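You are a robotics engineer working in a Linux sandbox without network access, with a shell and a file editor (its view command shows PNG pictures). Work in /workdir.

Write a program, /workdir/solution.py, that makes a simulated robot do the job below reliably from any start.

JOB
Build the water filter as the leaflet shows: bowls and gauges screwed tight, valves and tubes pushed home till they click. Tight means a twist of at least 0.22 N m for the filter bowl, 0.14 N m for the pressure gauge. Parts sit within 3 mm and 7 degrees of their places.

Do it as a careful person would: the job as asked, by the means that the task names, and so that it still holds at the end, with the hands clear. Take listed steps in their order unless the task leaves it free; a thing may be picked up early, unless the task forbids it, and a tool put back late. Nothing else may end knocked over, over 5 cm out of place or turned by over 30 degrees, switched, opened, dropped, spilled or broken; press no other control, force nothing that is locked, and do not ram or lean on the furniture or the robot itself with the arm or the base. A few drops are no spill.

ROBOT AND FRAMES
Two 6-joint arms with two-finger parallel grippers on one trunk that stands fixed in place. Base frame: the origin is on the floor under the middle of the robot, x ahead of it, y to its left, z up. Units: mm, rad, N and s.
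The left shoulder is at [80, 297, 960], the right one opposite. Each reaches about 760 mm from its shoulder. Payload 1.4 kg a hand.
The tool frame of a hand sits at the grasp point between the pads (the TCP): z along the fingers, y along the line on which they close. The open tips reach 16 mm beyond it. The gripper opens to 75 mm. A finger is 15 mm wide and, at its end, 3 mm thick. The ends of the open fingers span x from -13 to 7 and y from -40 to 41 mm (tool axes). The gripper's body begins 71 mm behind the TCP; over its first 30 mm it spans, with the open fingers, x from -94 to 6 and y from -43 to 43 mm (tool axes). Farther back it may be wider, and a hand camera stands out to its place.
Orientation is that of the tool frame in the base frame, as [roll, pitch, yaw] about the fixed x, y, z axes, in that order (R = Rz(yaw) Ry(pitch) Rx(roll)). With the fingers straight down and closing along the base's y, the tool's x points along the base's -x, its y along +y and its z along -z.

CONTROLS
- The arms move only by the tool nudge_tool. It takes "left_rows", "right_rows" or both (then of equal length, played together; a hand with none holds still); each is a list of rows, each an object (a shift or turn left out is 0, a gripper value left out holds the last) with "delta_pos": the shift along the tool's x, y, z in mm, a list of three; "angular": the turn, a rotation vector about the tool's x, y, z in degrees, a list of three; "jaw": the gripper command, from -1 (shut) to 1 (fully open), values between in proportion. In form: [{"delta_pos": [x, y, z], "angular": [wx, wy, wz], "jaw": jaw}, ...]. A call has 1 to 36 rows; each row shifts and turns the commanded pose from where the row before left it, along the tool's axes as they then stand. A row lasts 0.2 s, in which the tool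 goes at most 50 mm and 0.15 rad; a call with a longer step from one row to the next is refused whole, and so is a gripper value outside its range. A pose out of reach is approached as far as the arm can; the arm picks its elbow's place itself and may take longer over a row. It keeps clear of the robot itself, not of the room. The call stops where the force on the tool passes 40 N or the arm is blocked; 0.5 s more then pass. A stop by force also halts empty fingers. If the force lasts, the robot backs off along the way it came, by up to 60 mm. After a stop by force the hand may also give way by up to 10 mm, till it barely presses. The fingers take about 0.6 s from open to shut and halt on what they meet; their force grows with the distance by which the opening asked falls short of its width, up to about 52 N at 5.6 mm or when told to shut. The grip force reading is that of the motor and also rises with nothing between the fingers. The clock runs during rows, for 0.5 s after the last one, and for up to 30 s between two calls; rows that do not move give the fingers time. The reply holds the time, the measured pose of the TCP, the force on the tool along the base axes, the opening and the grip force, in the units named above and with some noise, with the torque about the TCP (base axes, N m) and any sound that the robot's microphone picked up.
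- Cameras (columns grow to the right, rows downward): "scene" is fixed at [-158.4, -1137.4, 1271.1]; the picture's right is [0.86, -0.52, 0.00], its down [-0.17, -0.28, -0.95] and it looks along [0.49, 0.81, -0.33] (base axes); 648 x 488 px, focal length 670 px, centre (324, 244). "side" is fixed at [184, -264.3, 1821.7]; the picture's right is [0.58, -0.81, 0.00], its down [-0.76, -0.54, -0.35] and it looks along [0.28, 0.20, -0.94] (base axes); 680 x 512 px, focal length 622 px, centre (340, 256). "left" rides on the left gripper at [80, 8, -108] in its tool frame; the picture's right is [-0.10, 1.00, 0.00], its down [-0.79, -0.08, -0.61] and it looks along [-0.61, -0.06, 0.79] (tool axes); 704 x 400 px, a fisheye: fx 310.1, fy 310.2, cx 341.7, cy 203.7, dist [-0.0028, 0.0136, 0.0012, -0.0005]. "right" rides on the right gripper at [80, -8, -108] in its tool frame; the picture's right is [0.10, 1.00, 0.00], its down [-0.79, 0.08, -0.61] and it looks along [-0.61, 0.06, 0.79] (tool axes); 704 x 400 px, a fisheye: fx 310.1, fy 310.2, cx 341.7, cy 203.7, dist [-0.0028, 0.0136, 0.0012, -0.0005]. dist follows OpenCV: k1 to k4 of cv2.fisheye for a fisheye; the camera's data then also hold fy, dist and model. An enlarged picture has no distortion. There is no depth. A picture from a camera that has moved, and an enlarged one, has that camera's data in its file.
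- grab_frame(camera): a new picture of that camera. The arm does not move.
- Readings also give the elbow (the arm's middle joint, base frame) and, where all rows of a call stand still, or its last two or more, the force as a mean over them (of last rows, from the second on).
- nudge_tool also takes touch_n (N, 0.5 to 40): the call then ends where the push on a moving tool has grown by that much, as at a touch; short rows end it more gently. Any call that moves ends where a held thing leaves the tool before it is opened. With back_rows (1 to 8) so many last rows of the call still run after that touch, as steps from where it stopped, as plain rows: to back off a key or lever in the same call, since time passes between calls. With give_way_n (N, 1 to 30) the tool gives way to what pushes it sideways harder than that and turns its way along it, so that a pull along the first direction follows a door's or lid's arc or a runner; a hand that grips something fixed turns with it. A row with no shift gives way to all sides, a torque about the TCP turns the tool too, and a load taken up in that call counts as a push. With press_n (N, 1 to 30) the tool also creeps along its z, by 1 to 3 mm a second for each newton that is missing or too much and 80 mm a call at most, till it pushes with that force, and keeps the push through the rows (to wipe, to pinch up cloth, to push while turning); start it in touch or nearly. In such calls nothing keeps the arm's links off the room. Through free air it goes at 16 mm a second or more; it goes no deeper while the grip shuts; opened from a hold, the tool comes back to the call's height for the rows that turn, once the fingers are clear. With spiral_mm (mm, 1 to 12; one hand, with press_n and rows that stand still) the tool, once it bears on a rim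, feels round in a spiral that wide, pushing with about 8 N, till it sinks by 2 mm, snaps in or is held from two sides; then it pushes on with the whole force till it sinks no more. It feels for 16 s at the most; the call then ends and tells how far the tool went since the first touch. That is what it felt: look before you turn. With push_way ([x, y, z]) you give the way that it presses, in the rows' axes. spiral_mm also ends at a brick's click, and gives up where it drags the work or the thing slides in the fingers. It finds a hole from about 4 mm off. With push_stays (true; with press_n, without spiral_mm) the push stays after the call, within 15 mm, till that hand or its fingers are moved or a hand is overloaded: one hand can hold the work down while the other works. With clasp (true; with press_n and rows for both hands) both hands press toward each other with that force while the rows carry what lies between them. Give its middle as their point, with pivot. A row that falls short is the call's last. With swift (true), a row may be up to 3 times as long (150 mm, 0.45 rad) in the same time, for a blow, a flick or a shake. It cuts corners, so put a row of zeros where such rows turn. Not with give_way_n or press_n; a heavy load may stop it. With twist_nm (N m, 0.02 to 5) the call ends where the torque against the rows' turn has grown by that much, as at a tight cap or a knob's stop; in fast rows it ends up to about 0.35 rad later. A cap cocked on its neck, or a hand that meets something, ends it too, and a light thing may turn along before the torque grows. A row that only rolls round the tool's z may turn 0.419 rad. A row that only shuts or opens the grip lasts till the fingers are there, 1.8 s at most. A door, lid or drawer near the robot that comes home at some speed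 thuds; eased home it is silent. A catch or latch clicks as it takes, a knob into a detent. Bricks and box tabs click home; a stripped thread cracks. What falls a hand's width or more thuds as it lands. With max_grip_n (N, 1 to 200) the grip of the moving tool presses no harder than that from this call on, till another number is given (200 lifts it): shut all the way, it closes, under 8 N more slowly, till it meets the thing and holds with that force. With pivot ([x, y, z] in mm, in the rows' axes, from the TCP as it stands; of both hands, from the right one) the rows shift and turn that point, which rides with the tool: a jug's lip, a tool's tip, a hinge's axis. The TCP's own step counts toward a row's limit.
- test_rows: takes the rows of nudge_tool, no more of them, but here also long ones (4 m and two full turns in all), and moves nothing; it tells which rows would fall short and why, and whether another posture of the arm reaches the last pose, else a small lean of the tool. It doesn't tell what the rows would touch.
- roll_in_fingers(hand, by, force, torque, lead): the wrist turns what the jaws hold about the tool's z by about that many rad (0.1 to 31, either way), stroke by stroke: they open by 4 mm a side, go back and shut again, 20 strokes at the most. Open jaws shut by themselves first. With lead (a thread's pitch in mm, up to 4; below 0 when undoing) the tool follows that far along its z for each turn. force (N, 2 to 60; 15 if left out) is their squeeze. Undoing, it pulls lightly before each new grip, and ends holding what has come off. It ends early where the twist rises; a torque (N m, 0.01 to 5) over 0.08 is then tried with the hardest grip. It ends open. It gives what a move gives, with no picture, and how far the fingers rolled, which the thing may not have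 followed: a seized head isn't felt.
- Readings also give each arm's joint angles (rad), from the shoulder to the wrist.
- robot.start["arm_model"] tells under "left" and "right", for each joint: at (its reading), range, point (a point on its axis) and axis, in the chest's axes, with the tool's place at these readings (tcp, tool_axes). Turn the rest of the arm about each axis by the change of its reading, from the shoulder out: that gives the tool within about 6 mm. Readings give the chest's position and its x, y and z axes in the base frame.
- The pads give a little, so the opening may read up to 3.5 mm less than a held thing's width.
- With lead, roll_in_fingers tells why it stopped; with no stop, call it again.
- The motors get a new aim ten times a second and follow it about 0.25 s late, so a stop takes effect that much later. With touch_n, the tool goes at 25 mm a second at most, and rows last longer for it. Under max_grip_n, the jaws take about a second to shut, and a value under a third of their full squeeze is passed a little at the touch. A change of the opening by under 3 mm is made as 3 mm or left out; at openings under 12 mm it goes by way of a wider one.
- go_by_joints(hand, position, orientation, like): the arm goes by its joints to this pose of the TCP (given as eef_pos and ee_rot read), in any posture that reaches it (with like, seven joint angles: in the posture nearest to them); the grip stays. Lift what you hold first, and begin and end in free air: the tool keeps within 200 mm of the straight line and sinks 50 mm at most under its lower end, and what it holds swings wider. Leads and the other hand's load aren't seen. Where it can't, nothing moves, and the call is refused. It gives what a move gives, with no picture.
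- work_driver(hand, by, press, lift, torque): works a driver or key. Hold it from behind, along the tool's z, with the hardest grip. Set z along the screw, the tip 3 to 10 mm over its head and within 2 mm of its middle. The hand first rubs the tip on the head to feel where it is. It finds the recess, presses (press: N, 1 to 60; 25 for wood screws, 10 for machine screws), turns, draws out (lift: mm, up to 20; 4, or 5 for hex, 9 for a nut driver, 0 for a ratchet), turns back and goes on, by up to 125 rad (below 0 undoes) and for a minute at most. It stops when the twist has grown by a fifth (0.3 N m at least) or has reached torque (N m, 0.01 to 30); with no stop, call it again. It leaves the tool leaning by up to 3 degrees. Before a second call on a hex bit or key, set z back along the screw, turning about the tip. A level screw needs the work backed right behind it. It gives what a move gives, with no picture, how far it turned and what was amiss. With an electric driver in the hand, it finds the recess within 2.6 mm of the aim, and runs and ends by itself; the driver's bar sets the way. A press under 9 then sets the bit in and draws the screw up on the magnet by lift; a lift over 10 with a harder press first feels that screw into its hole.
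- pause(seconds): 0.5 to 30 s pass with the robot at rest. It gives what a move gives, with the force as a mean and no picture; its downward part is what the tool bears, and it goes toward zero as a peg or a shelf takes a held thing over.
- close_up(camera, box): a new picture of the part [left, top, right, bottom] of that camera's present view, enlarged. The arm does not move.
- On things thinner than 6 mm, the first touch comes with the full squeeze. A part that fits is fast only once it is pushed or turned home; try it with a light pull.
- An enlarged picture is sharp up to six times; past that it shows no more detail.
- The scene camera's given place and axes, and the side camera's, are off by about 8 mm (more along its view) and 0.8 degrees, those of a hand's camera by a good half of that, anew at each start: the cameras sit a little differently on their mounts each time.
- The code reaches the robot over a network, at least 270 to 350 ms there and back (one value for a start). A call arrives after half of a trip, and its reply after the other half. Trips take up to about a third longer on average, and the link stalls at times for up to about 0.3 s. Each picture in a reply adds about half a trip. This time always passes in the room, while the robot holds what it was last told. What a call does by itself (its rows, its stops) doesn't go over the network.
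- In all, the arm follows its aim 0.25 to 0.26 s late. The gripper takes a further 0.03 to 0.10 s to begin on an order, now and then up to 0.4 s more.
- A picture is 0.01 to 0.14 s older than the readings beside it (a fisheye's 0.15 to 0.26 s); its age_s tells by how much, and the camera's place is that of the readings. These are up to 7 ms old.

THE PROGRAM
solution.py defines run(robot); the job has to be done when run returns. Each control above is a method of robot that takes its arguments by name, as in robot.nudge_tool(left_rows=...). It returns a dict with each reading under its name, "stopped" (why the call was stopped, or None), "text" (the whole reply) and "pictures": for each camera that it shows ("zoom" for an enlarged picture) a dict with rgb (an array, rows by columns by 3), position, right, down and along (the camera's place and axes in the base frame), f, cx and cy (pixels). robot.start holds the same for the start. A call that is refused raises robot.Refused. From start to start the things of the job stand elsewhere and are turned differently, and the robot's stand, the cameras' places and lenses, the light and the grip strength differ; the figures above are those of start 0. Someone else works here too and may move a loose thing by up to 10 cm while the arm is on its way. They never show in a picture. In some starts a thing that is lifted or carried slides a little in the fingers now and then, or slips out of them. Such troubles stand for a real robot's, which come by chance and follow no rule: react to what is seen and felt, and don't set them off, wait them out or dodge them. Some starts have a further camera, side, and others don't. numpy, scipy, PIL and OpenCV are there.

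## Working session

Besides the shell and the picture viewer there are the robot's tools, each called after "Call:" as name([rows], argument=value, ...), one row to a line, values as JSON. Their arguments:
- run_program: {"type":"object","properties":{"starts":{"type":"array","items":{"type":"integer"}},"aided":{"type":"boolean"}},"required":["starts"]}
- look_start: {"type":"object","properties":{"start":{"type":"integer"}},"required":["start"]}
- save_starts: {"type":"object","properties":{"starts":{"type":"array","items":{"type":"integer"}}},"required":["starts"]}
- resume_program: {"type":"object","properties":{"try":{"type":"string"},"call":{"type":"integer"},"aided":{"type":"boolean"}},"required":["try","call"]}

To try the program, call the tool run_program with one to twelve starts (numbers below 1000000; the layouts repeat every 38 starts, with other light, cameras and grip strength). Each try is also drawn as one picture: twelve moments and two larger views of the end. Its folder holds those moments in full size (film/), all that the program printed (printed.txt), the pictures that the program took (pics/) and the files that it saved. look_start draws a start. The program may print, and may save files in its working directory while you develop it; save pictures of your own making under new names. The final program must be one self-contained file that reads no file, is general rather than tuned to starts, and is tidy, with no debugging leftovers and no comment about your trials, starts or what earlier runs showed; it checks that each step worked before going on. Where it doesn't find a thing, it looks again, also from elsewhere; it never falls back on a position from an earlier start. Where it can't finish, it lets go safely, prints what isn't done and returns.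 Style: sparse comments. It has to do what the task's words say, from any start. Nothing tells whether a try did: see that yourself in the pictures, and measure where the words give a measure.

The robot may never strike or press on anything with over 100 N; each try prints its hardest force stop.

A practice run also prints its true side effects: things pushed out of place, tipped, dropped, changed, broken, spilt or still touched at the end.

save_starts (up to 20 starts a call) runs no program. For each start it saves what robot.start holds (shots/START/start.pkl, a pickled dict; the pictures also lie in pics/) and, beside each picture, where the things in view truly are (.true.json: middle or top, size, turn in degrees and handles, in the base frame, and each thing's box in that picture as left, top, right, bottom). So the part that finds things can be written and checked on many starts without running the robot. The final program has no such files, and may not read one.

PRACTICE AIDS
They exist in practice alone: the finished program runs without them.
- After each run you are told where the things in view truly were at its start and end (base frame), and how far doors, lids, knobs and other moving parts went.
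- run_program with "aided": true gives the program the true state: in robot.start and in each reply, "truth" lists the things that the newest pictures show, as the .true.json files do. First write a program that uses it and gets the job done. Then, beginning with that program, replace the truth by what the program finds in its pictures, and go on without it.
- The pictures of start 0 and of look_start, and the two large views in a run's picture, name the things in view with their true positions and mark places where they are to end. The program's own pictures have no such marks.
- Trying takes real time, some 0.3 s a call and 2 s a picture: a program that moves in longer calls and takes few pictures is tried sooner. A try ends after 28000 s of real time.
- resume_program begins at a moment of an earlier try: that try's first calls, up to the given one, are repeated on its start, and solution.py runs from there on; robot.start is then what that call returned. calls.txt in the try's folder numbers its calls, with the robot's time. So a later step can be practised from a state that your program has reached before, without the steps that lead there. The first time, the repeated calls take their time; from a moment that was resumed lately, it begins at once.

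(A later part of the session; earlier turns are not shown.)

```bash
cd /workdir/dev; cat p2_kin.py p3_things.py p4_arm.py
```

```text
# ---------------------------------------------------------------- arm geometry

UPPER, FORE, BEND, WRIST, SHOULDER = 264.0, 252.3, 0.2403, 74.0, 20.0
TOOL = np.array([44.0, 0, 166.4])
LOW = np.array([-1.75, -1.5, 0.33, -1.536, -1.53, -2.059])
HIGH = np.array([1.75, 2.0, 3.0, 1.536, 1.53, 2.059])
AXES = np.array([Z, Y, Y, Y, -X, -Z])
MASSES = [(1, 1.47, (0, 0, 130)), (2, 0.98, (0, 0, 125)), (3, 0.47, (-40, 0, 60)), (4, 0.37, (0, 0, 35)), (5, 0.7, (0, 0, 80))]


def chain(base, q):
    """The six joint frames and the tool frame."""
    q = np.moveaxis(np.asarray(q, float), -1, 0)
    links = [rz(q[0]), shift(SHOULDER) @ ry(q[1]), shift(z=UPPER) @ ry(q[2] - BEND), shift(z=FORE) @ ry(q[3] + BEND),
             shift(z=WRIST) @ rx(-q[4]), rz(-q[5]), shift(*TOOL)]
    return list(itertools.accumulate(links, np.matmul, initial=base))[1:]


def solve(base, T):
    """Joint angles for tool poses; out of reach, those of the stretched arm."""
    T = inv(base) @ T
    w = T[..., :3, 3] - T[..., :3, :3] @ TOOL
    q0 = np.arctan2(w[..., 1], w[..., 0])
    R = rz(-q0) @ T
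    pitch = np.arctan2(R[..., 0, 2], R[..., 2, 2]) % (2 * np.pi)
    r, z = norm(w[..., :2]) - SHOULDER - WRIST * np.sin(pitch), w[..., 2] - WRIST * np.cos(pitch)
    elbow = np.arccos(np.clip((r * r + z * z - UPPER ** 2 - FORE ** 2) / (2 * UPPER * FORE), -1, 1))
    q1 = np.arctan2(r, z) - np.arctan2(FORE * np.sin(elbow), UPPER + FORE * np.cos(elbow))
    return np.stack([q0, q1, elbow + BEND, pitch - q1 - elbow - BEND, np.arcsin(np.clip(R[..., 1, 2], -1, 1)),
                     np.arctan2(-R[..., 1, 0], R[..., 1, 1])], -1)


def slack(q):
    """How far the joints are from their limits."""
    return np.minimum(q - LOW, HIGH - q).min(-1)


def weight_torques(frames):
    return np.array([sum(9.81e-3 * m * np.cross(apply(frames[k], c) - F[:3, 3], -Z) @ F[:3, :3] @ AXES[j]
                         for k, m, c in MASSES if k >= j) for j, F in enumerate(frames[:6])])


def aim(heading, tilt, spin=0.0):
    """A tool orientation: fingers down, then tilted toward the heading with the camera underneath."""
    return rz(heading) @ ry(np.pi - tilt) @ rz(spin)


def camera_mount(side):
    along = unit([-80, -8 * side, 104])
    right = unit(np.array([-0.0985 * side, 1, 0]) - along * (along @ [-0.0985 * side, 1, 0]))
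    T = shift(80, 8 * side, -108)
    T[:3, :3] = np.c_[right, np.cross(along, right), along]
    return T


# ---------------------------------------------------------------- the things, in the manifold's frame (z = 0 on the bench)

DECK, NECK_TOP, NOZZLE_TOP, STUB_TOP, STUD_TOP = 30.0, 49.4, 64.5, 49.7, 40.8
NECKS = [(8.5, 80), (8.5, 0), (8.5, -80)]
STUDS = [(29.2, 148), (29.2, -148)]
STUBS = [(-32.7, 148), (-32.7, -148)]

MANIFOLD = Body([box((-55, 55), (-175, 175), (4, DECK), 'white', 0), box((-57.3, 57.3), (-179.5, 179.5), (1, 4), 'steel')]
                + [box((-12, 12), (y, y * 203 / 175), (0, 7), 'steel', 0) for y in (175, -175)]
                + [Rod(20.7, DECK, NECK_TOP, 'white', p) for p in NECKS]
                + [Rod(5.6, NECK_TOP, NOZZLE_TOP - 1.2, 'blue', p) for p in NECKS]
                + [Rod(6.08, DECK, STUB_TOP, 'copper', p) for p in STUBS]
                + [Rod(4.86, DECK, STUD_TOP - 2, 'brass', p) for p in STUDS], np.eye(4))
LEAFLET = Body([Block([(x, y, z) for y in (-210, 210) for x, z in ((0, 0), (150, 261), (152, 260), (3, 0))], 'white')], None,
               [Block([(x, y, z) for y in (-214, 214) for x, z in ((-4, 0), (148, 265), (205, 265), (205, 0))], 'white')])
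WALL = Body([], np.eye(4), [box((BENCH_X[1], 400), (-900, 900), (0, 900), 'any')])
STAND = [box((-150, 40), (-100, 100), (700, 1400), 'any'), box((-150, 190), (-450, 450), (600, 790), 'any')]
RACK = Body([box((-21, 21), (-124, 124), (0, 5), 'wood', 0)]
            + [box((7 * s, 14.5 * s), (-124, 124), (4, 12), 'wood', 0) for s in (1, -1)])
STUMP = Body([Rod(17, 0, 20, 'wood', seen=0)])
HOLDER = Body([box((-50, 50), (-17, 17), (0, 20), 'wood', 0)])


HEADINGS = np.arange(24) * 15 * DEG


class Kind(Body):
    """A sort of part, standing on its z = 0 end.

    rests: poses in which it can be found, the usual one first; probes: (x, y, z, toward the eye, sideways, weight, paint) to spot it by;
    grips: (height, width, tilts in degrees, how far the grasp point stays short of the axis).
    """

    def __init__(self, name, solids, hull, rests, probes, grips, force=200.0, round=True):
        super().__init__(solids, None, hull)
        self.name, self.rests, self.probes, self.force, self.round = name, rests, probes, force, round
        self.height = max(s.z1 for s in self.hull if isinstance(s, Rod))
        grips = np.array([(h, w, t * DEG, b) for h, w, tilts, b in grips for t in tilts])
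        self.levels, self.widths, self.tilts, short = grips.T
        self.grasps = shift(z=self.levels[:, None]) @ aim(HEADINGS, self.tilts[:, None]) @ shift(z=-short[:, None])


def lying(radius, height, roll=0.0):
    return shift(z=radius) @ ry(90 * DEG) @ rz(roll * DEG) @ shift(z=-height / 2)


def disc(r, z, paint, weight=1.0):
    return [(r * np.cos(a), r * np.sin(a), z, 0, 0, weight, paint) for a in np.arange(6) * 60 * DEG]


def flank(r, heights, paint):
    return [(0, 0, z, *probe, paint) for z in heights for probe in ((r, 0, 1), (0, r + 7, -0.4), (0, -r - 7, -0.4))]


def cartridge(name, paint):
    solids = [Rod(17.5, 0, 5.5, 'grey'), Rod(17.5, 5.5, 80, paint), Rod(17.5, 80, 85, 'grey'), Rod(8.75, 84, 85.1, paint)]
    return Kind(name, solids, [Rod(17.5, 0, 85, paint)], [shift(), lying(17.5, 85)],
                flank(17.5, (15, 30, 45, 60, 72), paint) + disc(13, 85, 'grey'),
                [(68, 35, range(-60, 91, 10), 2), (55, 35, range(-90, 91, 15), 2)])


def valve(name, paint):
    solids = [Rod(13, 0, 18, paint), Rod(13, 18, 30, 'nut'), Rod(13, 30, 48, paint),
              box((-20.2, -17), (-3.4, 3.4), (12.2, 37.8), paint)]
    return Kind(name, solids, [Rod(13, 0, 48, paint), box((-20.5, -12), (-3.6, 3.6), (12, 38), paint)],
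                [lying(13, 48, -120), lying(13, 48, 120), shift()], flank(13, (5, 13, 35, 43), paint) + flank(13, [24], 'nut'),
                [(38, 26, range(-60, 71, 10), 5), (42, 26, [*range(-60, 71, 5), -90, 90], 11), (8, 26, range(110, 251, 20), 11)], round=False)


def tube(name, paint):
    return Kind(name, [Rod(6.3, 0, 75, paint)], None, [shift(z=4), lying(6.3, 75)], flank(6.3, (28, 40, 52, 64, 72), paint),
                [(62, 12.5, range(-60, 91, 10), 3), (62, 12.5, range(-70, 91, 20), 11)])


GASKET = Kind('gasket', [Rod(28, 0, 6, 'rubber', bore=21.9)], None, [shift(z=12), shift()], disc(25, 6, 'rubber') + disc(11, 6, 'rubber', -0.7),
              [(3, 56, range(0, 51, 5), 10)], force=6.0)
CARTRIDGES = [cartridge('sediment cartridge', 'paper'), cartridge('carbon cartridge', 'dark'),
              cartridge('polishing cartridge', 'green')]
BOWL = Kind('bowl', [Rod(28, 0, 15.7, 'blue', bore=22.2), Rod(24, 15.7, 103.5, 'glass', seen=0), Rod(25.9, 103.5, 107.8, 'blue'),
                     Rod(16.9, 107.8, 127, 'blue')],
            [Rod(28, 0, 15.7, 'blue'), Rod(26, 15.7, 108.5, 'blue'), Rod(17, 108.5, 127, 'blue')], [lying(27, 127), shift()],
            flank(28, (4, 12), 'blue') + flank(17, (114, 123), 'blue') + flank(22, (40, 60, 80), 'glass'),
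            [(124, 34, range(-90, 91, 10), 8), (88, 52, range(-100, 101, 10), 3), (64, 52, range(-150, 151, 15), 8),
             (8, 56, range(100, 261, 10), 8)])
GAUGE = Kind('gauge', [Rod(12.2, 0, 14, 'nut'), Rod(18.5, 14, 33.9, 'case', seen=9), Rod(20, 15.5, 32.5, 'case', seen=9),
                       Rod(17.72, 33.95, 34, 'white')], [Rod(13, 0, 14, 'nut'), Rod(20, 14, 34, 'case')], [shift()],
             disc(9, 34, 'white') + disc(27, 34, 'white', -0.7), [(25, 40, range(-50, 66, 5), 4)])
VALVES = [valve('inlet valve', 'red'), valve('outlet valve', 'azure')]
TUBES = [tube('inlet tube', 'red'), tube('outlet tube', 'azure')]


class Part(Body):
    """One loose part; T is None while its place is not known; home is how it last rested, gripped how it lay in the hand."""

    def __init__(self, kind):
        super().__init__(kind.solids, None, kind.hull)
        self.kind, self.home, self.gripped = kind, kind.rests[0], None
        self.doubt, self.fitted, self.sure = 0.0, False, kind.round


# ---------------------------------------------------------------- the hand

# z, back edge x, inner and outer y beyond the half opening
FINGER = np.array([(16, -5.8, 0, 2.6), (-10.5, -25.8, 0, 7.2), (-55, -72, 4.7, 25.5)])
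FRONT = 6.5


@functools.lru_cache(8)
def hand_body(gap):
    def section(z, back, inner, outer):
        return [(FRONT, inner, z), (FRONT, outer, z), (back, inner, z), (back, inner + 2, z)]
    fingers = [Block((np.array(section(*a) + section(*b)) + Y * gap / 2) * [1, s, 1], 'dark')
               for s in (1, -1) for a, b in zip(FINGER, FINGER[1:])]
    return Body(fingers + [box((-94, 6), (-55, 55), (-100, -56), 'dark', 0)])


@functools.lru_cache(32)
def hand_balls(gap, side):
    """Balls (x, y, z, radius) in the tool frame that cover the hand and its camera."""
    balls = []
    for z in (16, 10, 3, -4, -10.5, -22, -33, -44, -55):
        back, inner, outer = (np.interp(-z, -FINGER[:, 0], FINGER[:, k]) for k in (1, 2, 3))
        for u in np.linspace(0, 1, min(int((FRONT - back) / 8) + 2, 5)):
            for y in (inner, outer + u * (inner + 2 - outer))[:1 if u == 1 else 2]:
                balls += [(FRONT + u * (back - FRONT), s * (gap / 2 + y), z, 0) for s in (1, -1)]
    balls += [(x, s * (gap / 2 + 25), z, 1) for x in np.linspace(-95, FRONT, 9) for z in (-56, -68) for s in (1, -1)]
    balls += [(x, y, -74, 18) for x in (-79, -56, -32, -9) for y in (-36, -12, 12, 36)]
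    balls += [(-44, 0, z, 42) for z in (-105, -135, -165)] + [(-85, 0, -166, 36)]
    return np.array(balls + [(80, 8 * side, -108, 21), (88, 8 * side, -119, 21), (45, 0, -108, 14), (15, 0, -105, 18)])


@functools.cache
def part_balls(kind):
    """Points on a part's hull."""
    rings = [(s.r * np.cos(a), s.r * np.sin(a), z, 0) for s in kind.hull if isinstance(s, Rod)
             for z in np.linspace(s.z0, s.z1, int((s.z1 - s.z0) / 25) + 2) for a in np.arange(8) * 45 * DEG]
    return np.array(rings + [(*c, 0) for s in kind.hull if isinstance(s, Block) for c in s.corners])


def clearance(centres, radii, bodies, floor=0.0, far=25.0):
    """For each row of ball centres, the least distance to the bodies and the floor (at most far)."""
    points, size = centres.reshape(-1, 3), np.broadcast_to(radii, centres.shape[:-1]).ravel()
    gap = np.minimum(points[:, 2] - floor - size, far)
    square, largest = np.einsum('ij,ij->i', points, points), size.max(initial=0)
    for body in bodies:
        c = body.centre
        near = np.flatnonzero(square - 2 * points @ c + c @ c < (body.radius + far + largest) ** 2)
        if len(near):
            gap[near] = np.minimum(gap[near], body.gap(points[near]) - size[near])
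    return gap.reshape(centres.shape[:-1]).min(-1)


# ---------------------------------------------------------------- one arm

BASE, OFFSET, SAG, LASH, PLAY, MOUNT = (slice(6 * k, 6 * k + 6) for k in range(6))
PLAY_SD = np.array([0.09, 0.07, 0.07, 0.12, 0.12, 0.12]) * DEG
FRICTION = np.array([0, 0.12, 0.12, 0.55, 0.42, 0.52]) * DEG
STIFFNESS = np.array([330, 250, 250, 10, 10, 10]) * 1000.0
OPEN = 75.0


def read_pose(reply, name):
    T = shift(*reply[name + '_eef_pos'])
    T[:3, :3] = Rotation.from_euler('xyz', reply[name + '_ee_rot']).as_matrix()
    return T


def picture_pose(picture):
    T = shift(*picture['position'])
    T[:3, :3] = Rotation.from_matrix(np.array([picture[k] for k in ('right', 'down', 'along')]).T).as_matrix()
    return T


class Arm:
    """Moves one arm and keeps learning, from its camera, where it truly is.

    The state x holds the error of the base, joint offsets, sag, backlash, passing play and the camera's mount.
    """

    def __init__(self, robot, name):
        self.robot, self.name, self.side = robot, name, 1 if name == 'left' else -1
        self.nominal, self.mount = shift(60, 300 * self.side, 960), camera_mount(self.side)
        self.lens, self.balance, self.load, self.clicks = robot.start['pictures'][name], 1.0, None, 0
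        self.x = np.zeros(36)
        self.x[SAG], self.x[LASH] = np.array([0, 0, 0, 0.35, 0.7, 0]) * DEG, np.array([-0.1, -0.04, 0, 0, -0.04, -0.04]) * DEG
        self.P = np.diag(np.r_[50, 110, 10, np.r_[0.4, 0.4, 4, 1.5, 1.5, 1.5, 3, 3, 3, 0.02, 0.08, 0.08, 0.4, 0.6, 0.6, [0.07] * 6] * DEG,
                               PLAY_SD, 5, 5, 5, [0.6 * DEG] * 3] ** 2)
        self.q, self.lean = solve(self.nominal, read_pose(robot.start, name)), np.zeros(6)
        self.command = self.q
        self.note(robot.start)

    def note(self, reply):
        self.reply, self.gap = reply, reply[self.name + '_finger_gap']
        self.clicks += any(sound in str(reply.get('heard')) for sound in ('snap', 'click'))
        self.feel(read_pose(reply, self.name))
        if self.load and self.gap < 5:
            part = self.load[0]
            part.home, self.load, self.command = self.T @ self.load[1], None, self.q
            raise Trouble(f'the {part.kind.name} slipped out of the fingers')

    def feel(self, T):
        q = solve(self.nominal, T)
        keep = np.ones(36)
        keep[PLAY] = np.exp(-np.minimum(abs(q - self.q), 0.15) / 0.4 - norm(q - self.q) / 0.8)
        self.x, self.P = self.x * keep, self.P * np.outer(keep, keep)
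        self.P[PLAY, PLAY] += np.diag((1 - keep[PLAY] ** 2) * PLAY_SD ** 2)
        self.lean = np.clip(self.lean + (q - self.q) / (0.15 * DEG), -1, 1)
        self.q, self.torques = q, weight_torques(chain(self.nominal, q))

    # ---- where it is

    def base(self, x):
        return motion(x[..., BASE]) @ shift(-540, 0, -740) @ self.nominal

    def bias(self, x):
        return x[..., OFFSET] + x[..., PLAY] + x[..., SAG] * self.torques + x[..., LASH] * self.lean

    def frames(self, q):
        return chain(self.base(self.x), q + self.bias(self.x))

    def joints(self, T):
        return solve(self.base(self.x), T) - self.bias(self.x)

    @property
    def T(self):
        return self.frames(self.q)[-1]

    def eye(self, x):
        return self.mount @ motion(x[..., MOUNT])

    def camera(self, x):
        return chain(self.base(x), self.q + self.bias(x))[-1] @ self.eye(x)

    def seeming(self, camera, believed, pivot, x):
        """How the scene seems moved about the pivot if the state is x, and the derivative of that."""
        d = between(shift(*pivot), believed @ inv(camera(x + 1e-5 * np.eye(37, 36, -1))) @ shift(*pivot))
        return d[0], (d[1:] - d[0]).T / 1e-5

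    def doubt(self, view, pivot):
        H = self.seeming(self.camera, view.T, pivot, self.x)[1]
        return H @ self.P @ H.T

    def learn(self, view, pivot, fit, noise, camera=None):
        """Takes in a fit. Returns the share of its pose change that is put down to the noise."""
        camera, x = camera or self.camera, self.x
        for _ in range(3):
            d, H = self.seeming(camera, view.T, pivot, x)
            K = inv(np.eye(6) + fit.info @ (H @ self.P @ H.T + noise))
            gain = K @ (fit.pull - fit.info @ (d + H @ (self.x - x)))
            x = self.x + self.P @ H.T @ gain
        P = self.P - self.P @ H.T @ K @ fit.info @ H @ self.P
        self.x, self.P, view.T = x, (P + P.T) / 2, camera(x)
        return noise @ gain

    def look(self, points):
        """An enlarged picture that holds these points."""
        p = apply(inv(self.camera(self.x)), points)
        xy = np.clip(p[:, :2] / np.maximum(p[:, 2:], 1), (-1.3, -1.7), (1.3, 0.6))
        middle = np.clip((xy.min(0) + xy.max(0)) / 2, -0.65, 0.65)
        half = np.clip(abs(xy - middle).max(), 0.2, 1.1)
        ends = middle + np.array([[-half, 0], [half, 0]])
        uv = ends * (self.lens['f'] * np.arctan(norm(ends)) / norm(ends))[:, None] + [self.lens['cx'], self.lens['cy']]
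        height, width = self.lens['rgb'].shape[:2]
        row = int(np.clip(uv[:, 1].mean(), 16, height - 16))
        box = [int(max(uv[0, 0], 0)), row - 15, int(min(uv[1, 0], width)), row + 15]
        for _ in range(3):
            # a picture is older than its readings, so the arm must have been at rest
            before, picture = self.T, self.robot.close_up(camera=self.name, box=box)['pictures']['zoom']
            self.feel(picture_pose(picture) @ inv(self.mount))
            if norm(between(before, self.T) * [1, 1, 1, 150, 150, 150]) < 0.9:
                break
        return View(picture, self.camera(self.x), self.balance)

    def own(self):
        """What of the arm shows in its pictures."""
        return [hand_body(self.gap).at(self.T)] + ([self.load[0].at(self.T @ self.load[1])] if self.load else [])

    def balls(self, q, gap=None, carried=None):
        """Centres and radii of balls that cover the forearm, the hand and what it carries."""
        F = self.frames(q)
        local = hand_balls(self.gap if gap is None else gap, self.side).copy()
        local[:, 3] += 0.025 * np.maximum(norm(local[:, :3]) - 25, 0)
        if carried:
            points = part_balls(carried[0].kind)
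            local = np.vstack([local, np.c_[apply(carried[1], points[:, :3]), points[:, 3]]])
        arm = [apply(F[3], [(0, 0, 0), (0, 0, 40)]), apply(F[2], [(0, 0, z) for z in (60, 130, 190)])]
        return np.concatenate([apply(F[-1], local[:, :3]), *arm], -2), np.r_[local[:, 3], [50] * 5]

    # ---- moving

    def play(self, path, gap=None, free=True, **options):
        """Sends joint aims as rows. Returns why the call was stopped, if it was."""
        poses = chain(self.nominal, [self.command, *path])[-1]
        steps = between(np.eye(4), inv(poses[:-1]) @ poses[1:])
        jaw = {} if gap is None else {'jaw': float(np.clip(2 * gap / OPEN - 1, -1, 1))}
        rows = [{'delta_pos': d[:3].tolist(), 'angular': (d[3:] / DEG).tolist(), **jaw} for d in steps]
        before = self.q
        for k in range(0, len(rows), 36):
            self.note(self.robot.nudge_tool(**{self.name + '_rows': rows[k:k + 36]}, **options))
            if self.reply['stopped']:
                self.command = self.q
                return self.reply['stopped']
        self.command = path[-1]
        if free:
            # the aim is only known by the lag that friction allows, and each move lands a little at random
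            held = np.clip(self.command - self.q, -FRICTION, FRICTION)
            off = self.q + np.where(abs(self.q - before) > 0.3 * DEG, FRICTION * self.lean, held) - self.command
            self.command = self.command + off * max(0.5, 1 - 0.4 * DEG / (norm(off) + 1e-9))

    def paced(self, waypoints, speed):
        """Joint aims along the waypoints, at most speed mm a row, that lead by the friction's lag."""
        path = np.vstack([np.linspace(a, b, 9)[1:] for a, b in zip([self.q, *waypoints], waypoints)])
        path = np.vstack([self.q, path])
        poses = chain(self.nominal, path)[-1]
        d = between(poses[:-1], poses[1:])
        turned = np.maximum(norm(d[:, 3:]), abs(np.diff(path, axis=0)).max(1))
        s = np.r_[0, np.cumsum(np.maximum(norm(d[:, :3]) / speed, turned / min(0.11, speed / 150)) + 1e-9)]
        ease = min(s[-1], 2.0)
        u = np.arange(int(s[-1] + ease) + 2) / int(s[-1] + ease + 1) * (s[-1] + ease)
        rate = np.minimum(np.minimum(u[1:] + u[:-1], 2 * (s[-1] + ease) - u[1:] - u[:-1]) / (2 * ease), 1)
        at = np.r_[0, np.cumsum(rate)] / rate.sum() * s[-1]
        aims = np.array([np.interp(at, s, joint) for joint in path.T]).T
        behind = aims[np.maximum(np.arange(1, len(aims)) - 3, 0)]
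        return aims[1:] + FRICTION * np.tanh((aims[1:] - behind) / (0.1 * DEG))

    def follow(self, waypoints, speed=36.0, **options):
        aims = self.paced(waypoints, speed)
        return self.play([*aims, aims[-1]], **options)

    def line(self, goal, speed=10.0, **options):
        T = self.T
        d = between(T, goal)
        count = int(norm(d[:3]) / 15 + norm(d[3:]) / 0.1) + 1
        return self.follow([self.joints(moved(T, d * (k + 1) / count)) for k in range(count)], speed, **options)

    def grip(self, force):
        self.play([self.command], 0.0, max_grip_n=force)
        self.play([self.command] * 2)

    def relax(self, gap=None):
        self.play([self.q] * 2, gap)

    def rates(self, q, point):
        """How a point (tool frame) moves and the tool turns with each joint."""
        T = self.frames(q + 1e-4 * np.eye(7, 6, -1))[-1] @ shift(*point)
        return between(T[0], T[1:]) / 1e-4

    def lead(self, q, point, force, twist=0.0):
        """How far the aims must lead the soft joints to bear down on the point and twist clockwise (N m) about it."""
        return -self.rates(q, point)[:, [2, 5]] @ [force, 1000 * twist] / STIFFNESS

    def twist(self, point):
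        """The torque that holds the tool back from turning clockwise about the vertical through the point."""
        lever = -self.T[:3, :3] @ point / 1000
        return (self.reply[self.name + '_torque'] + np.cross(lever, self.reply[self.name + '_contact_force']))[2]

    def creep(self, point, step, rows=1):
        """Shifts a point of the tool a little with the three big joints, which make small steps best."""
        J = self.rates(self.q, point)[:3, :3]
        change = np.r_[np.linalg.solve(J @ J.T + 200 * np.eye(3), J @ step), 0, 0, 0]
        return self.play([self.command + change * min(k / rows, 1) for k in range(1, rows + 2)], free=False)

    def hover(self, point, goal, tolerance):
        for _ in range(10):
            d = goal - apply(self.T, point)
            if norm(d * [1, 1, 0.6]) < tolerance:
                break
            if self.creep(point, d * max(0.5, 1 - 1.5 / norm(d))):
                raise Trouble('the hand met something')

    def settle(self, goal, tolerance, point=(0, 0, 0)):
        """Corrects until that point of the tool is within the tolerance."""
        for _ in range(4):
            d = between(self.T @ shift(*point), goal @ shift(*point))
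            if norm(d[:3]) < 4 + tolerance and norm(d[3:]) < (0.6 + 0.4 * tolerance) * DEG:
                break
            if self.line(goal):
                raise Trouble('the hand met something')
        self.hover(point, apply(goal, point), tolerance)
```

```bash
cd /workdir/dev; cat p5_bench.py
```

```text
# ---------------------------------------------------------------- finding things and ways

def blobs(mask, least):
    _, _, stats, centres = cv2.connectedComponentsWithStats(mask.astype(np.uint8))
    return centres[1:][stats[1:, 4] >= least]


def corners(centre, radius):
    return centre + radius * np.vstack([np.eye(3), -np.eye(3)])


def manifold_guesses(view):
    """Poses of the manifold that three evenly spaced blue spots suggest."""
    spots, guesses = view.on_level(blobs(closeness(view.tint, PAINT['blue']) > 0.45, 6), 56.0)[:40], []
    for a, b in itertools.permutations(spots, 2):
        miss = norm(spots - (a + b) / 2).min()
        if 115 < norm(a - b) < 215 and miss < 8 and a[1] - b[1] > abs(a[0] - b[0]):
            yaw = np.arctan2(b[0] - a[0], a[1] - b[1])
            guesses.append((miss + abs(norm(a - b) - 160) / 6, shift(*(a + b)[:2] / 2) @ rz(yaw) @ shift(-NECKS[1][0])))
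    return [T for _, T in sorted(guesses, key=lambda g: g[0])[:8]]


def guesses(view, kind, rests, others, count):
    """The rest poses at which the picture's colours best suit this kind of part."""
    new = view.unexplained(others)
    maps = {p: cv2.GaussianBlur(closeness(view.tint, PAINT[p]) * new, (0, 0), 2) for p in {probe[-1] for probe in kind.probes}}
    anything = cv2.dilate(np.max(list(maps.values()), 0), np.ones((9, 9)))
    x, y = grid(np.arange(BENCH_X[0] + 10, BENCH_X[1] - 10, 5.0), np.arange(BENCH_Y[0] + 15, BENCH_Y[1] - 10, 5.0))
    poses, scores = [], []
    for rest in rests:
        middle = apply(rest, [0, 0, kind.height / 2])
        p = np.c_[x, y, 0 * x] + middle
        uv = view.pixel(p)
        keep = view.shows(uv, 10) & (norm(p - view.T[:3, 3]) < 650)
        if kind is not GASKET:
            keep &= anything[tuple(np.clip(uv, 0, view.size - 1).astype(int).T[::-1])] > 0.4
        keep[keep] = clearance(p[keep, None], 0, others, -10) > 3
        for yaw in np.arange(0, 360, 360 if rest[2, 2] > 0.5 else 10) * DEG * keep.any():
            T = rz(yaw) @ rest
            side = unit(np.cross(view.T[:3, 3] - p[keep], T[:3, 2]))
            toward, score = np.cross(T[:3, 2], side), 0
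            for *at, ahead, aside, weight, paint in kind.probes:
                uv = view.pixel(p[keep] - middle + apply(T, at) + ahead * toward + aside * side)
                score += weight * view.shows(uv) * maps[paint][tuple(np.clip(uv, 0, view.size - 1).astype(int).T[::-1])]
            best = np.argsort(-score)[:300]
            poses += list(shift(x[keep][best], y[keep][best]) @ T)
            scores += list(score[best] / sum(max(probe[-2], 0) for probe in kind.probes))
    chosen = []
    for k in np.argsort(scores)[::-1][:3000]:
        if scores[k] < 0.22 or len(chosen) == count:
            break
        here = apply(poses[k], kind.middle)
        if all(norm(apply(T, kind.middle) - here) > 0.6 * kind.radius for T in chosen):
            chosen.append(poses[k])
    return chosen


def looseness(kind, T, mm):
    """How a resting part may be off: mostly along the bench, and turned if that shows."""
    spin = 0.01 if kind.round and abs(T[2, 2]) > 0.7 else min(1.5 * mm, 10)
    return spread([mm, mm, 0.4 + mm / 15], [0.3 + mm / 15, 0.3 + mm / 15, spin])


def alike(kind, T, eye):
    """The rest poses that look much like T from the eye."""
    middle = apply(T, [0, 0, kind.height / 2])
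    heading = np.arctan2(T[1, 2], T[0, 2])
    if kind is GASKET:
        return [shift(*(eye + (middle - eye) * (eye[2] - r[2, 3] - 3) / (eye[2] - middle[2]))[:2]) @ r for r in kind.rests]
    if abs(T[2, 2]) > 0.7:
        return [T] if kind.round else [T @ rz(a) for a in HEADINGS[::2]]
    return [shift(*middle[:2]) @ rz(heading + a) @ rest for rest in kind.rests if rest[2, 2] < 0.5
            for a in (0, np.pi)[:1 + (kind is BOWL)]]


def weigh(view, body, others, prior, clear=0.5):
    """Fits a body to the picture. Returns how well it is borne out (0 to 1), and the fit."""
    fit = view.fit([body], others, body.centre, prior)
    shown, colour = view.cover(body.at(motion(fit.step, body.centre) @ body.T), others)
    return np.sqrt(fit.share * colour) * min(shown / clear, fit.count / 20, 1) - 0.005 * fit.strain, fit


class Bench:
    """What is known of the bench, and how the arms get about over it."""

    def __init__(self, robot):
        self.robot, self.rng = robot, np.random.default_rng(0)
        self.arms = [Arm(robot, 'left'), Arm(robot, 'right')]
        self.parts = [Part(k) for k in [GASKET] * 3 + [BOWL] * 3 + VALVES + TUBES + CARTRIDGES[::-1] + [GAUGE] * 2]
        self.leaflet = LEAFLET.at(shift(85))
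        self.furniture = [MANIFOLD, self.leaflet]
        self.surveyed = False

    def bodies(self, *leave):
        return self.furniture + [p for p in self.parts if p.T is not None and p not in leave]

    def obstacles(self, arm, *leave):
        other = self.arms[arm is self.arms[0]].frames(self.arms[arm is self.arms[0]].q)
        limbs = [Body([], other[-1], [box((-125, 105), (-65, 65), (-215, 16), 'any')]),
                 Body([], other[2], [Rod(60, 0, FORE + 40, 'any')])]
        trunk = Body([], arm.base(arm.x) @ inv(arm.nominal), STAND)
        return self.bodies(*leave) + limbs + [trunk, WALL]

    # ---- ways

    def room(self, arm, q, gap=None):
        unseen = max([p.kind.height for p in self.lost()], default=0.0) if self.surveyed else 130.0
        return clearance(*arm.balls(q, gap, arm.load), self.obstacles(arm), unseen)

    def route(self, arm, goal, gap):
        """Joint waypoints to the goal that keep clear of everything."""
        ends = np.array([arm.q, goal])
        tips, tight = arm.frames(ends)[-1][:, :3, 3], self.room(arm, ends, gap) - 1.5

        def clear(a, b):
            q = np.linspace(a, b, int(abs(b - a).max() / 0.04) + 2)
            need = (tight + 0.2 * norm(arm.frames(q)[-1][:, None, :3, 3] - tips)).min(1)
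            return all((self.room(arm, q[k::3], gap) >= np.minimum(need[k::3], 22)).all() for k in range(min(3, len(q))))

        if clear(*ends):
            return [goal]
        for noise in (0.08, 0.25, 0.5):
            raised = np.c_[ends[:, 0], [[-0.25, 1.35, 1.3, 0, 0]] * 2]
            vias = ends + self.rng.uniform(0.1, 1, (24, 2, 1)) * (raised - ends) * self.rng.uniform(0.3, 1, (24, 2, 6))
            vias = np.clip(vias + self.rng.normal(0, noise, vias.shape), LOW + 0.1, HIGH - 0.1)
            near = [list(itertools.islice((v for v in sorted(vias[:, k], key=lambda v: norm(v - ends[k])) if clear(ends[k], v)), 8))
                    for k in (0, 1)]
            ways = [[a, goal] for a in near[0]] + [[arm.q, b] for b in near[1]] + [[a, b] for a in near[0] for b in near[1]]
            for a, b in sorted(ways, key=lambda w: norm(np.diff([arm.q, *w, goal], axis=0)).sum()):
                if clear(a, b):
                    return [a, b, goal]
        raise Trouble('no free way')

    def travel(self, arm, goal, gap=None):
        """Moves to joint angles; the fingers take the given opening on the way."""
        way = self.route(arm, goal, None if gap is None else max(gap, arm.gap))
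        if arm.follow(way, 28.0 if arm.load else 36.0, gap=gap):
            raise Trouble('the arm met something on its way')

    def rest_pose(self, arm):
        return np.array([0.75 * arm.side, -0.3, 1.6, 1.35, 0, 0])

    def use(self, arm):
        """Takes the other arm out of the way."""
        other = self.arms[arm is self.arms[0]]
        if abs(other.q - self.rest_pose(other)).max() > 0.1:
            self.travel(other, self.rest_pose(other))

    def face(self, arm, target, distance, whim=0.3):
        """Moves to a pose from which the camera has a free view of the target; whim makes it vary."""
        self.use(arm)
        n, rand = 500, self.rng.uniform
        out = target - arm.base(arm.x)[:3, 3]
        T = aim(np.arctan2(out[1], out[0]) + rand(-1, 1, n), rand(-0.2, 1.0, n), rand(-1.2, 1.2, n))
        sight = (T @ arm.mount @ rx(rand(0.2, 0.5, n)))[:, :3, 2]
        eyes = target - sight * distance * rand(0.9, 1.3, (n, 1))
        T[:, :3, 3] = eyes - T[:, :3, :3] @ arm.mount[:3, 3]
        q = arm.joints(T)
        cost = 2 * sight[:, 2] + 0.15 * norm(q - arm.q) + norm(eyes - target) / distance + rand(0, whim, n)
        cost[(slack(q) < 0.15) | (sight[:, 2] > -0.4)] = np.inf
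        for k in np.argsort(cost)[:min(60, np.isfinite(cost).sum())]:
            if self.room(arm, q[k:k + 1], OPEN)[0] > 24 and cast(eyes[k], sight[k:k + 1], self.bodies())[0] > norm(eyes[k] - target) - 70:
                return self.travel(arm, q[k])
        raise Trouble('no place to look from')

    # ---- seeing

    def fix(self, arm, view, pivot):
        """Corrects the arm's pose by what the picture shows of the manifold."""
        marks = [MANIFOLD] + [p for p in self.parts if p.fitted and p.kind in [BOWL, *VALVES]]
        others = [b for b in self.bodies() if b not in marks] + arm.own()
        fit = view.fit(marks, others, pivot, 2 * arm.doubt(view, pivot) + spread(1, 0.2))
        if fit.share < 0.45 or fit.count < 25:
            return False
        arm.learn(view, pivot, fit, spread(0.25, 0.08))
        return True

    def around(self, arm, part, T):
        """What may hide the part or lie behind it; a tube stands in something."""
        foot = [STUMP.at(shift(*T[:2, 3]))] if part.kind in TUBES and T[2, 2] > 0.7 and T[2, 3] > 2 else []
        return self.bodies(part) + arm.own() + foot

    def see(self, arm, view, part, poses, least=0.5, clear=0.4):
        """Takes the best of these poses for the part, if the picture bears it out."""
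        fits = []
        for T in poses:
            pivot, noise = apply(T, part.middle), looseness(part.kind, T, part.doubt)
            prior = 2 * arm.doubt(view, pivot) + noise + spread(1.0, 0.5)
            worth, fit = weigh(view, part.at(T), self.around(arm, part, T), prior, clear)
            if worth > least and self.vacant(pivot + fit.step[:3], part):
                fits.append((worth * fit.count ** 0.3, fit, T, pivot, noise))
        if fits:
            _, fit, T, pivot, noise = max(fits, key=lambda f: f[0])
            part.T = motion(arm.learn(view, pivot, fit, noise + spread(0.5, 0.5)), pivot) @ T
            part.T = self.right_way(view, part, part.T, self.around(arm, part, T))
        return bool(fits)

    def vacant(self, p, *leave):
        inside = BENCH_X[0] + 5 < p[0] < BENCH_X[1] and abs(p[1]) < BENCH_Y[1] - 10
        return inside and clearance(p[None, None], 0, self.bodies(*leave), -10)[0] > -2

    def right_way(self, view, part, T, others):
        """Tells a valve's ends apart by its lever, which reaches farther toward the upper one."""
        if part.sure:
            return T
        ways = [T, T @ shift(z=part.kind.height) @ rx(np.pi)]
        scores = [view.agreement(part.at(way), others)[1] + 4 * (way[2, 1] < -0.3 or way[2, 2] > 0.7) for way in ways]
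        part.sure = abs(scores[0] - scores[1]) > 12
        return ways[np.argmax(scores)]

    def first_sight(self, arm):
        """Finds the manifold with this arm's camera, and the camera's colour balance."""
        view = arm.look(corners(np.zeros(3), 400))
        pixels = view.rgb[::4, ::4].reshape(-1, 3)
        bright = pixels[np.argsort(-pixels.min(1))[:len(pixels) // 25]]
        view.recolour(170 / np.median(bright, 0))
        fits = [(view.fit([MANIFOLD.at(T)], [LEAFLET.at(T @ shift(85))] + arm.own(), T[:3, 3], spread(18, 4)), T)
                for T in manifold_guesses(view)]
        fit, T = max(fits, key=lambda f: f[0].count * f[0].share, default=(Fit(), None))
        if fit.share < 0.5 or fit.count < 40:
            return False
        step, info = between(np.eye(4), motion(fit.step, T[:3, 3]) @ T), inv(spread(4, 1))
        arm.learn(view, np.zeros(3), Fit(step, info=info, pull=info @ step), spread(1, 0.2))
        uv = view.pixel([(-40, y, DECK) for y in range(-120, 121, 8)])
        arm.balance = view.balance * 182 / np.quantile(sample(view.rgb, uv[None])[0], 0.6, 0)
        return True

    def see_fingers(self, arm, view):
        tool = copy.copy(view)
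        tool.T, tool.ground = arm.eye(arm.x), 'any'
        H = arm.seeming(arm.eye, tool.T, np.zeros(3), arm.x)[1]
        fit = tool.fit([hand_body(arm.gap).at(np.eye(4))], [], np.zeros(3), 2 * H @ arm.P @ H.T + spread(0.7, 0.2))
        if fit.share > 0.5:
            arm.learn(tool, np.zeros(3), fit, spread(0.8, 1.0), arm.eye)
            view.T = arm.camera(arm.x)
        return fit.share > 0.5

    def calibrate(self, arm):
        self.use(arm)
        for heading, shoulder in [(-0.55, -0.3), (-0.3, -0.45), (-0.85, -0.4), (-0.5, 0.0), (0.0, -0.5)]:
            self.travel(arm, np.array([heading * arm.side, shoulder, 1.35 - shoulder, 1.4, 0, 0]), OPEN)
            if self.first_sight(arm):
                break
        else:
            raise Trouble('the manifold is not to be seen')
        fixes = fingers = 0
        for _ in range(14):
            with contextlib.suppress(Trouble):
                self.face(arm, np.array([0, self.rng.uniform(-60, 60), 30]), 300, 3.0)
            view = arm.look(np.vstack([corners(np.zeros(3), 130), corners(arm.T[:3, 3], 45)]))
            fingers += self.see_fingers(arm, view)
            fixes += self.fix(arm, view, np.zeros(3))
            if fixes >= 6 and fingers >= 2:
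                break
        if fixes < 4:
            raise Trouble('the manifold is not seen well enough')
        self.see_leaflet(arm, arm.look(np.array([(60, -260, 0), (60, 260, 0), (170, 0, 130)])))

    def search(self, arm, view, least, thorough):
        """Looks for the lost parts in a wide picture, and makes sure of each in an enlarged one."""
        eye = view.T[:3, 3]
        for kind in dict.fromkeys(p.kind for p in self.lost()):
            missing, found = [p for p in self.lost() if p.kind is kind], []
            usual = [r for r in kind.rests if any(abs(r[2, 2] - p.home[2, 2]) < 0.5 for p in missing)]
            for guess in guesses(view, kind, kind.rests if thorough else usual, self.bodies() + arm.own(), len(missing) + 2):
                for T in alike(kind, guess, eye) if kind is BOWL else [guess]:
                    pivot = apply(T, kind.middle)
                    prior = arm.doubt(view, pivot) + looseness(kind, T, 7)
                    worth, fit = weigh(view, kind.at(T), self.around(arm, missing[0], T), prior, least + 0.2)
                    odd = 0.12 * all(abs(T[2, 2] - r[2, 2]) > 0.5 for r in usual)
                    found.append((worth - odd, least + odd, motion(fit.step * [1, 1, 0, 0, 0, 1], pivot) @ T))
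            for worth, needed, T in sorted(found, key=lambda f: -f[0]):
                if missing and worth > least - 0.1 and self.vacant(apply(T, kind.middle)):
                    missing[0].doubt, missing[0].sure = 5.0, kind.round
                    closer = arm.look(corners(apply(T, kind.middle), 1.2 * kind.radius + 15))
                    if self.see(arm, closer, missing[0], alike(kind, T, eye), needed, least + 0.2):
                        missing.pop(0)

    def review(self, arm, view):
        """Forgets loose parts that should show plainly in the picture and do not."""
        for part in self.parts:
            if part.T is not None and not part.fitted and norm(part.centre - view.T[:3, 3]) < 420:
                others = self.around(arm, part, part.T)
                if view.cover(part, others)[0] > 0.8:
                    prior = 2 * arm.doubt(view, part.centre) + looseness(part.kind, part.T, 5)
                    if weigh(view, part, others, prior)[0] < 0.3:
                        part.home, part.T = part.T, None

    def lost(self):
        return [p for p in self.parts if p.T is None and not any(arm.load and arm.load[0] is p for arm in self.arms)]

    def survey(self):
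        """Looks over the bench until every part is found."""
        places = np.array([(x, y * s, 20) for s in (1, -1) for x, y in ((-120, 110), (-130, 380), (110, 390))], float)
        if self.surveyed and self.lost():
            near = self.lost()[0].home[:3, 3]
            places = np.vstack([[*near[:2], 20], places[np.argsort(norm(places - near))]])
        for turn, place in itertools.product(range(4), places):
            if not self.lost():
                break
            arm = self.arms[int(place[1] < 0)]
            with contextlib.suppress(Trouble):
                self.face(arm, place, 360 - 30 * turn, 0.3 + turn)
                view = arm.look(corners(place, 220))
                self.review(arm, view)
                self.search(arm, view, max(0.62 - 0.05 * turn, 0.5), turn > 0)

    def find_furniture(self):
        """Places the rack under the gaskets and the holder round the tubes."""
        for body, kinds, across in ((RACK, [GASKET], 90), (HOLDER, TUBES, 0)):
            spots = [p.T[:3, 3] for p in self.parts if p.kind in kinds and p.T is not None and p.T[2, 3] > 2]
            if len(spots) > 1:
                a, b = max(itertools.combinations(spots, 2), key=lambda ends: norm(ends[0] - ends[1]))
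                self.furniture.append(body.at(shift(*(a + b)[:2] / 2) @ rz(np.arctan2(b[1] - a[1], b[0] - a[0]) + across * DEG)))

    def see_leaflet(self, arm, view):
        pivot = self.leaflet.T[:3, 3]
        fit = view.fit([self.leaflet], [MANIFOLD] + arm.own(), pivot, spread([6, 20, 0.3], [0.1, 0.1, 2]))
        if fit.share > 0.5 and fit.count > 25:
            self.leaflet.T = motion(fit.step * [1, 1, 0, 0, 0, 1], pivot) @ self.leaflet.T
```

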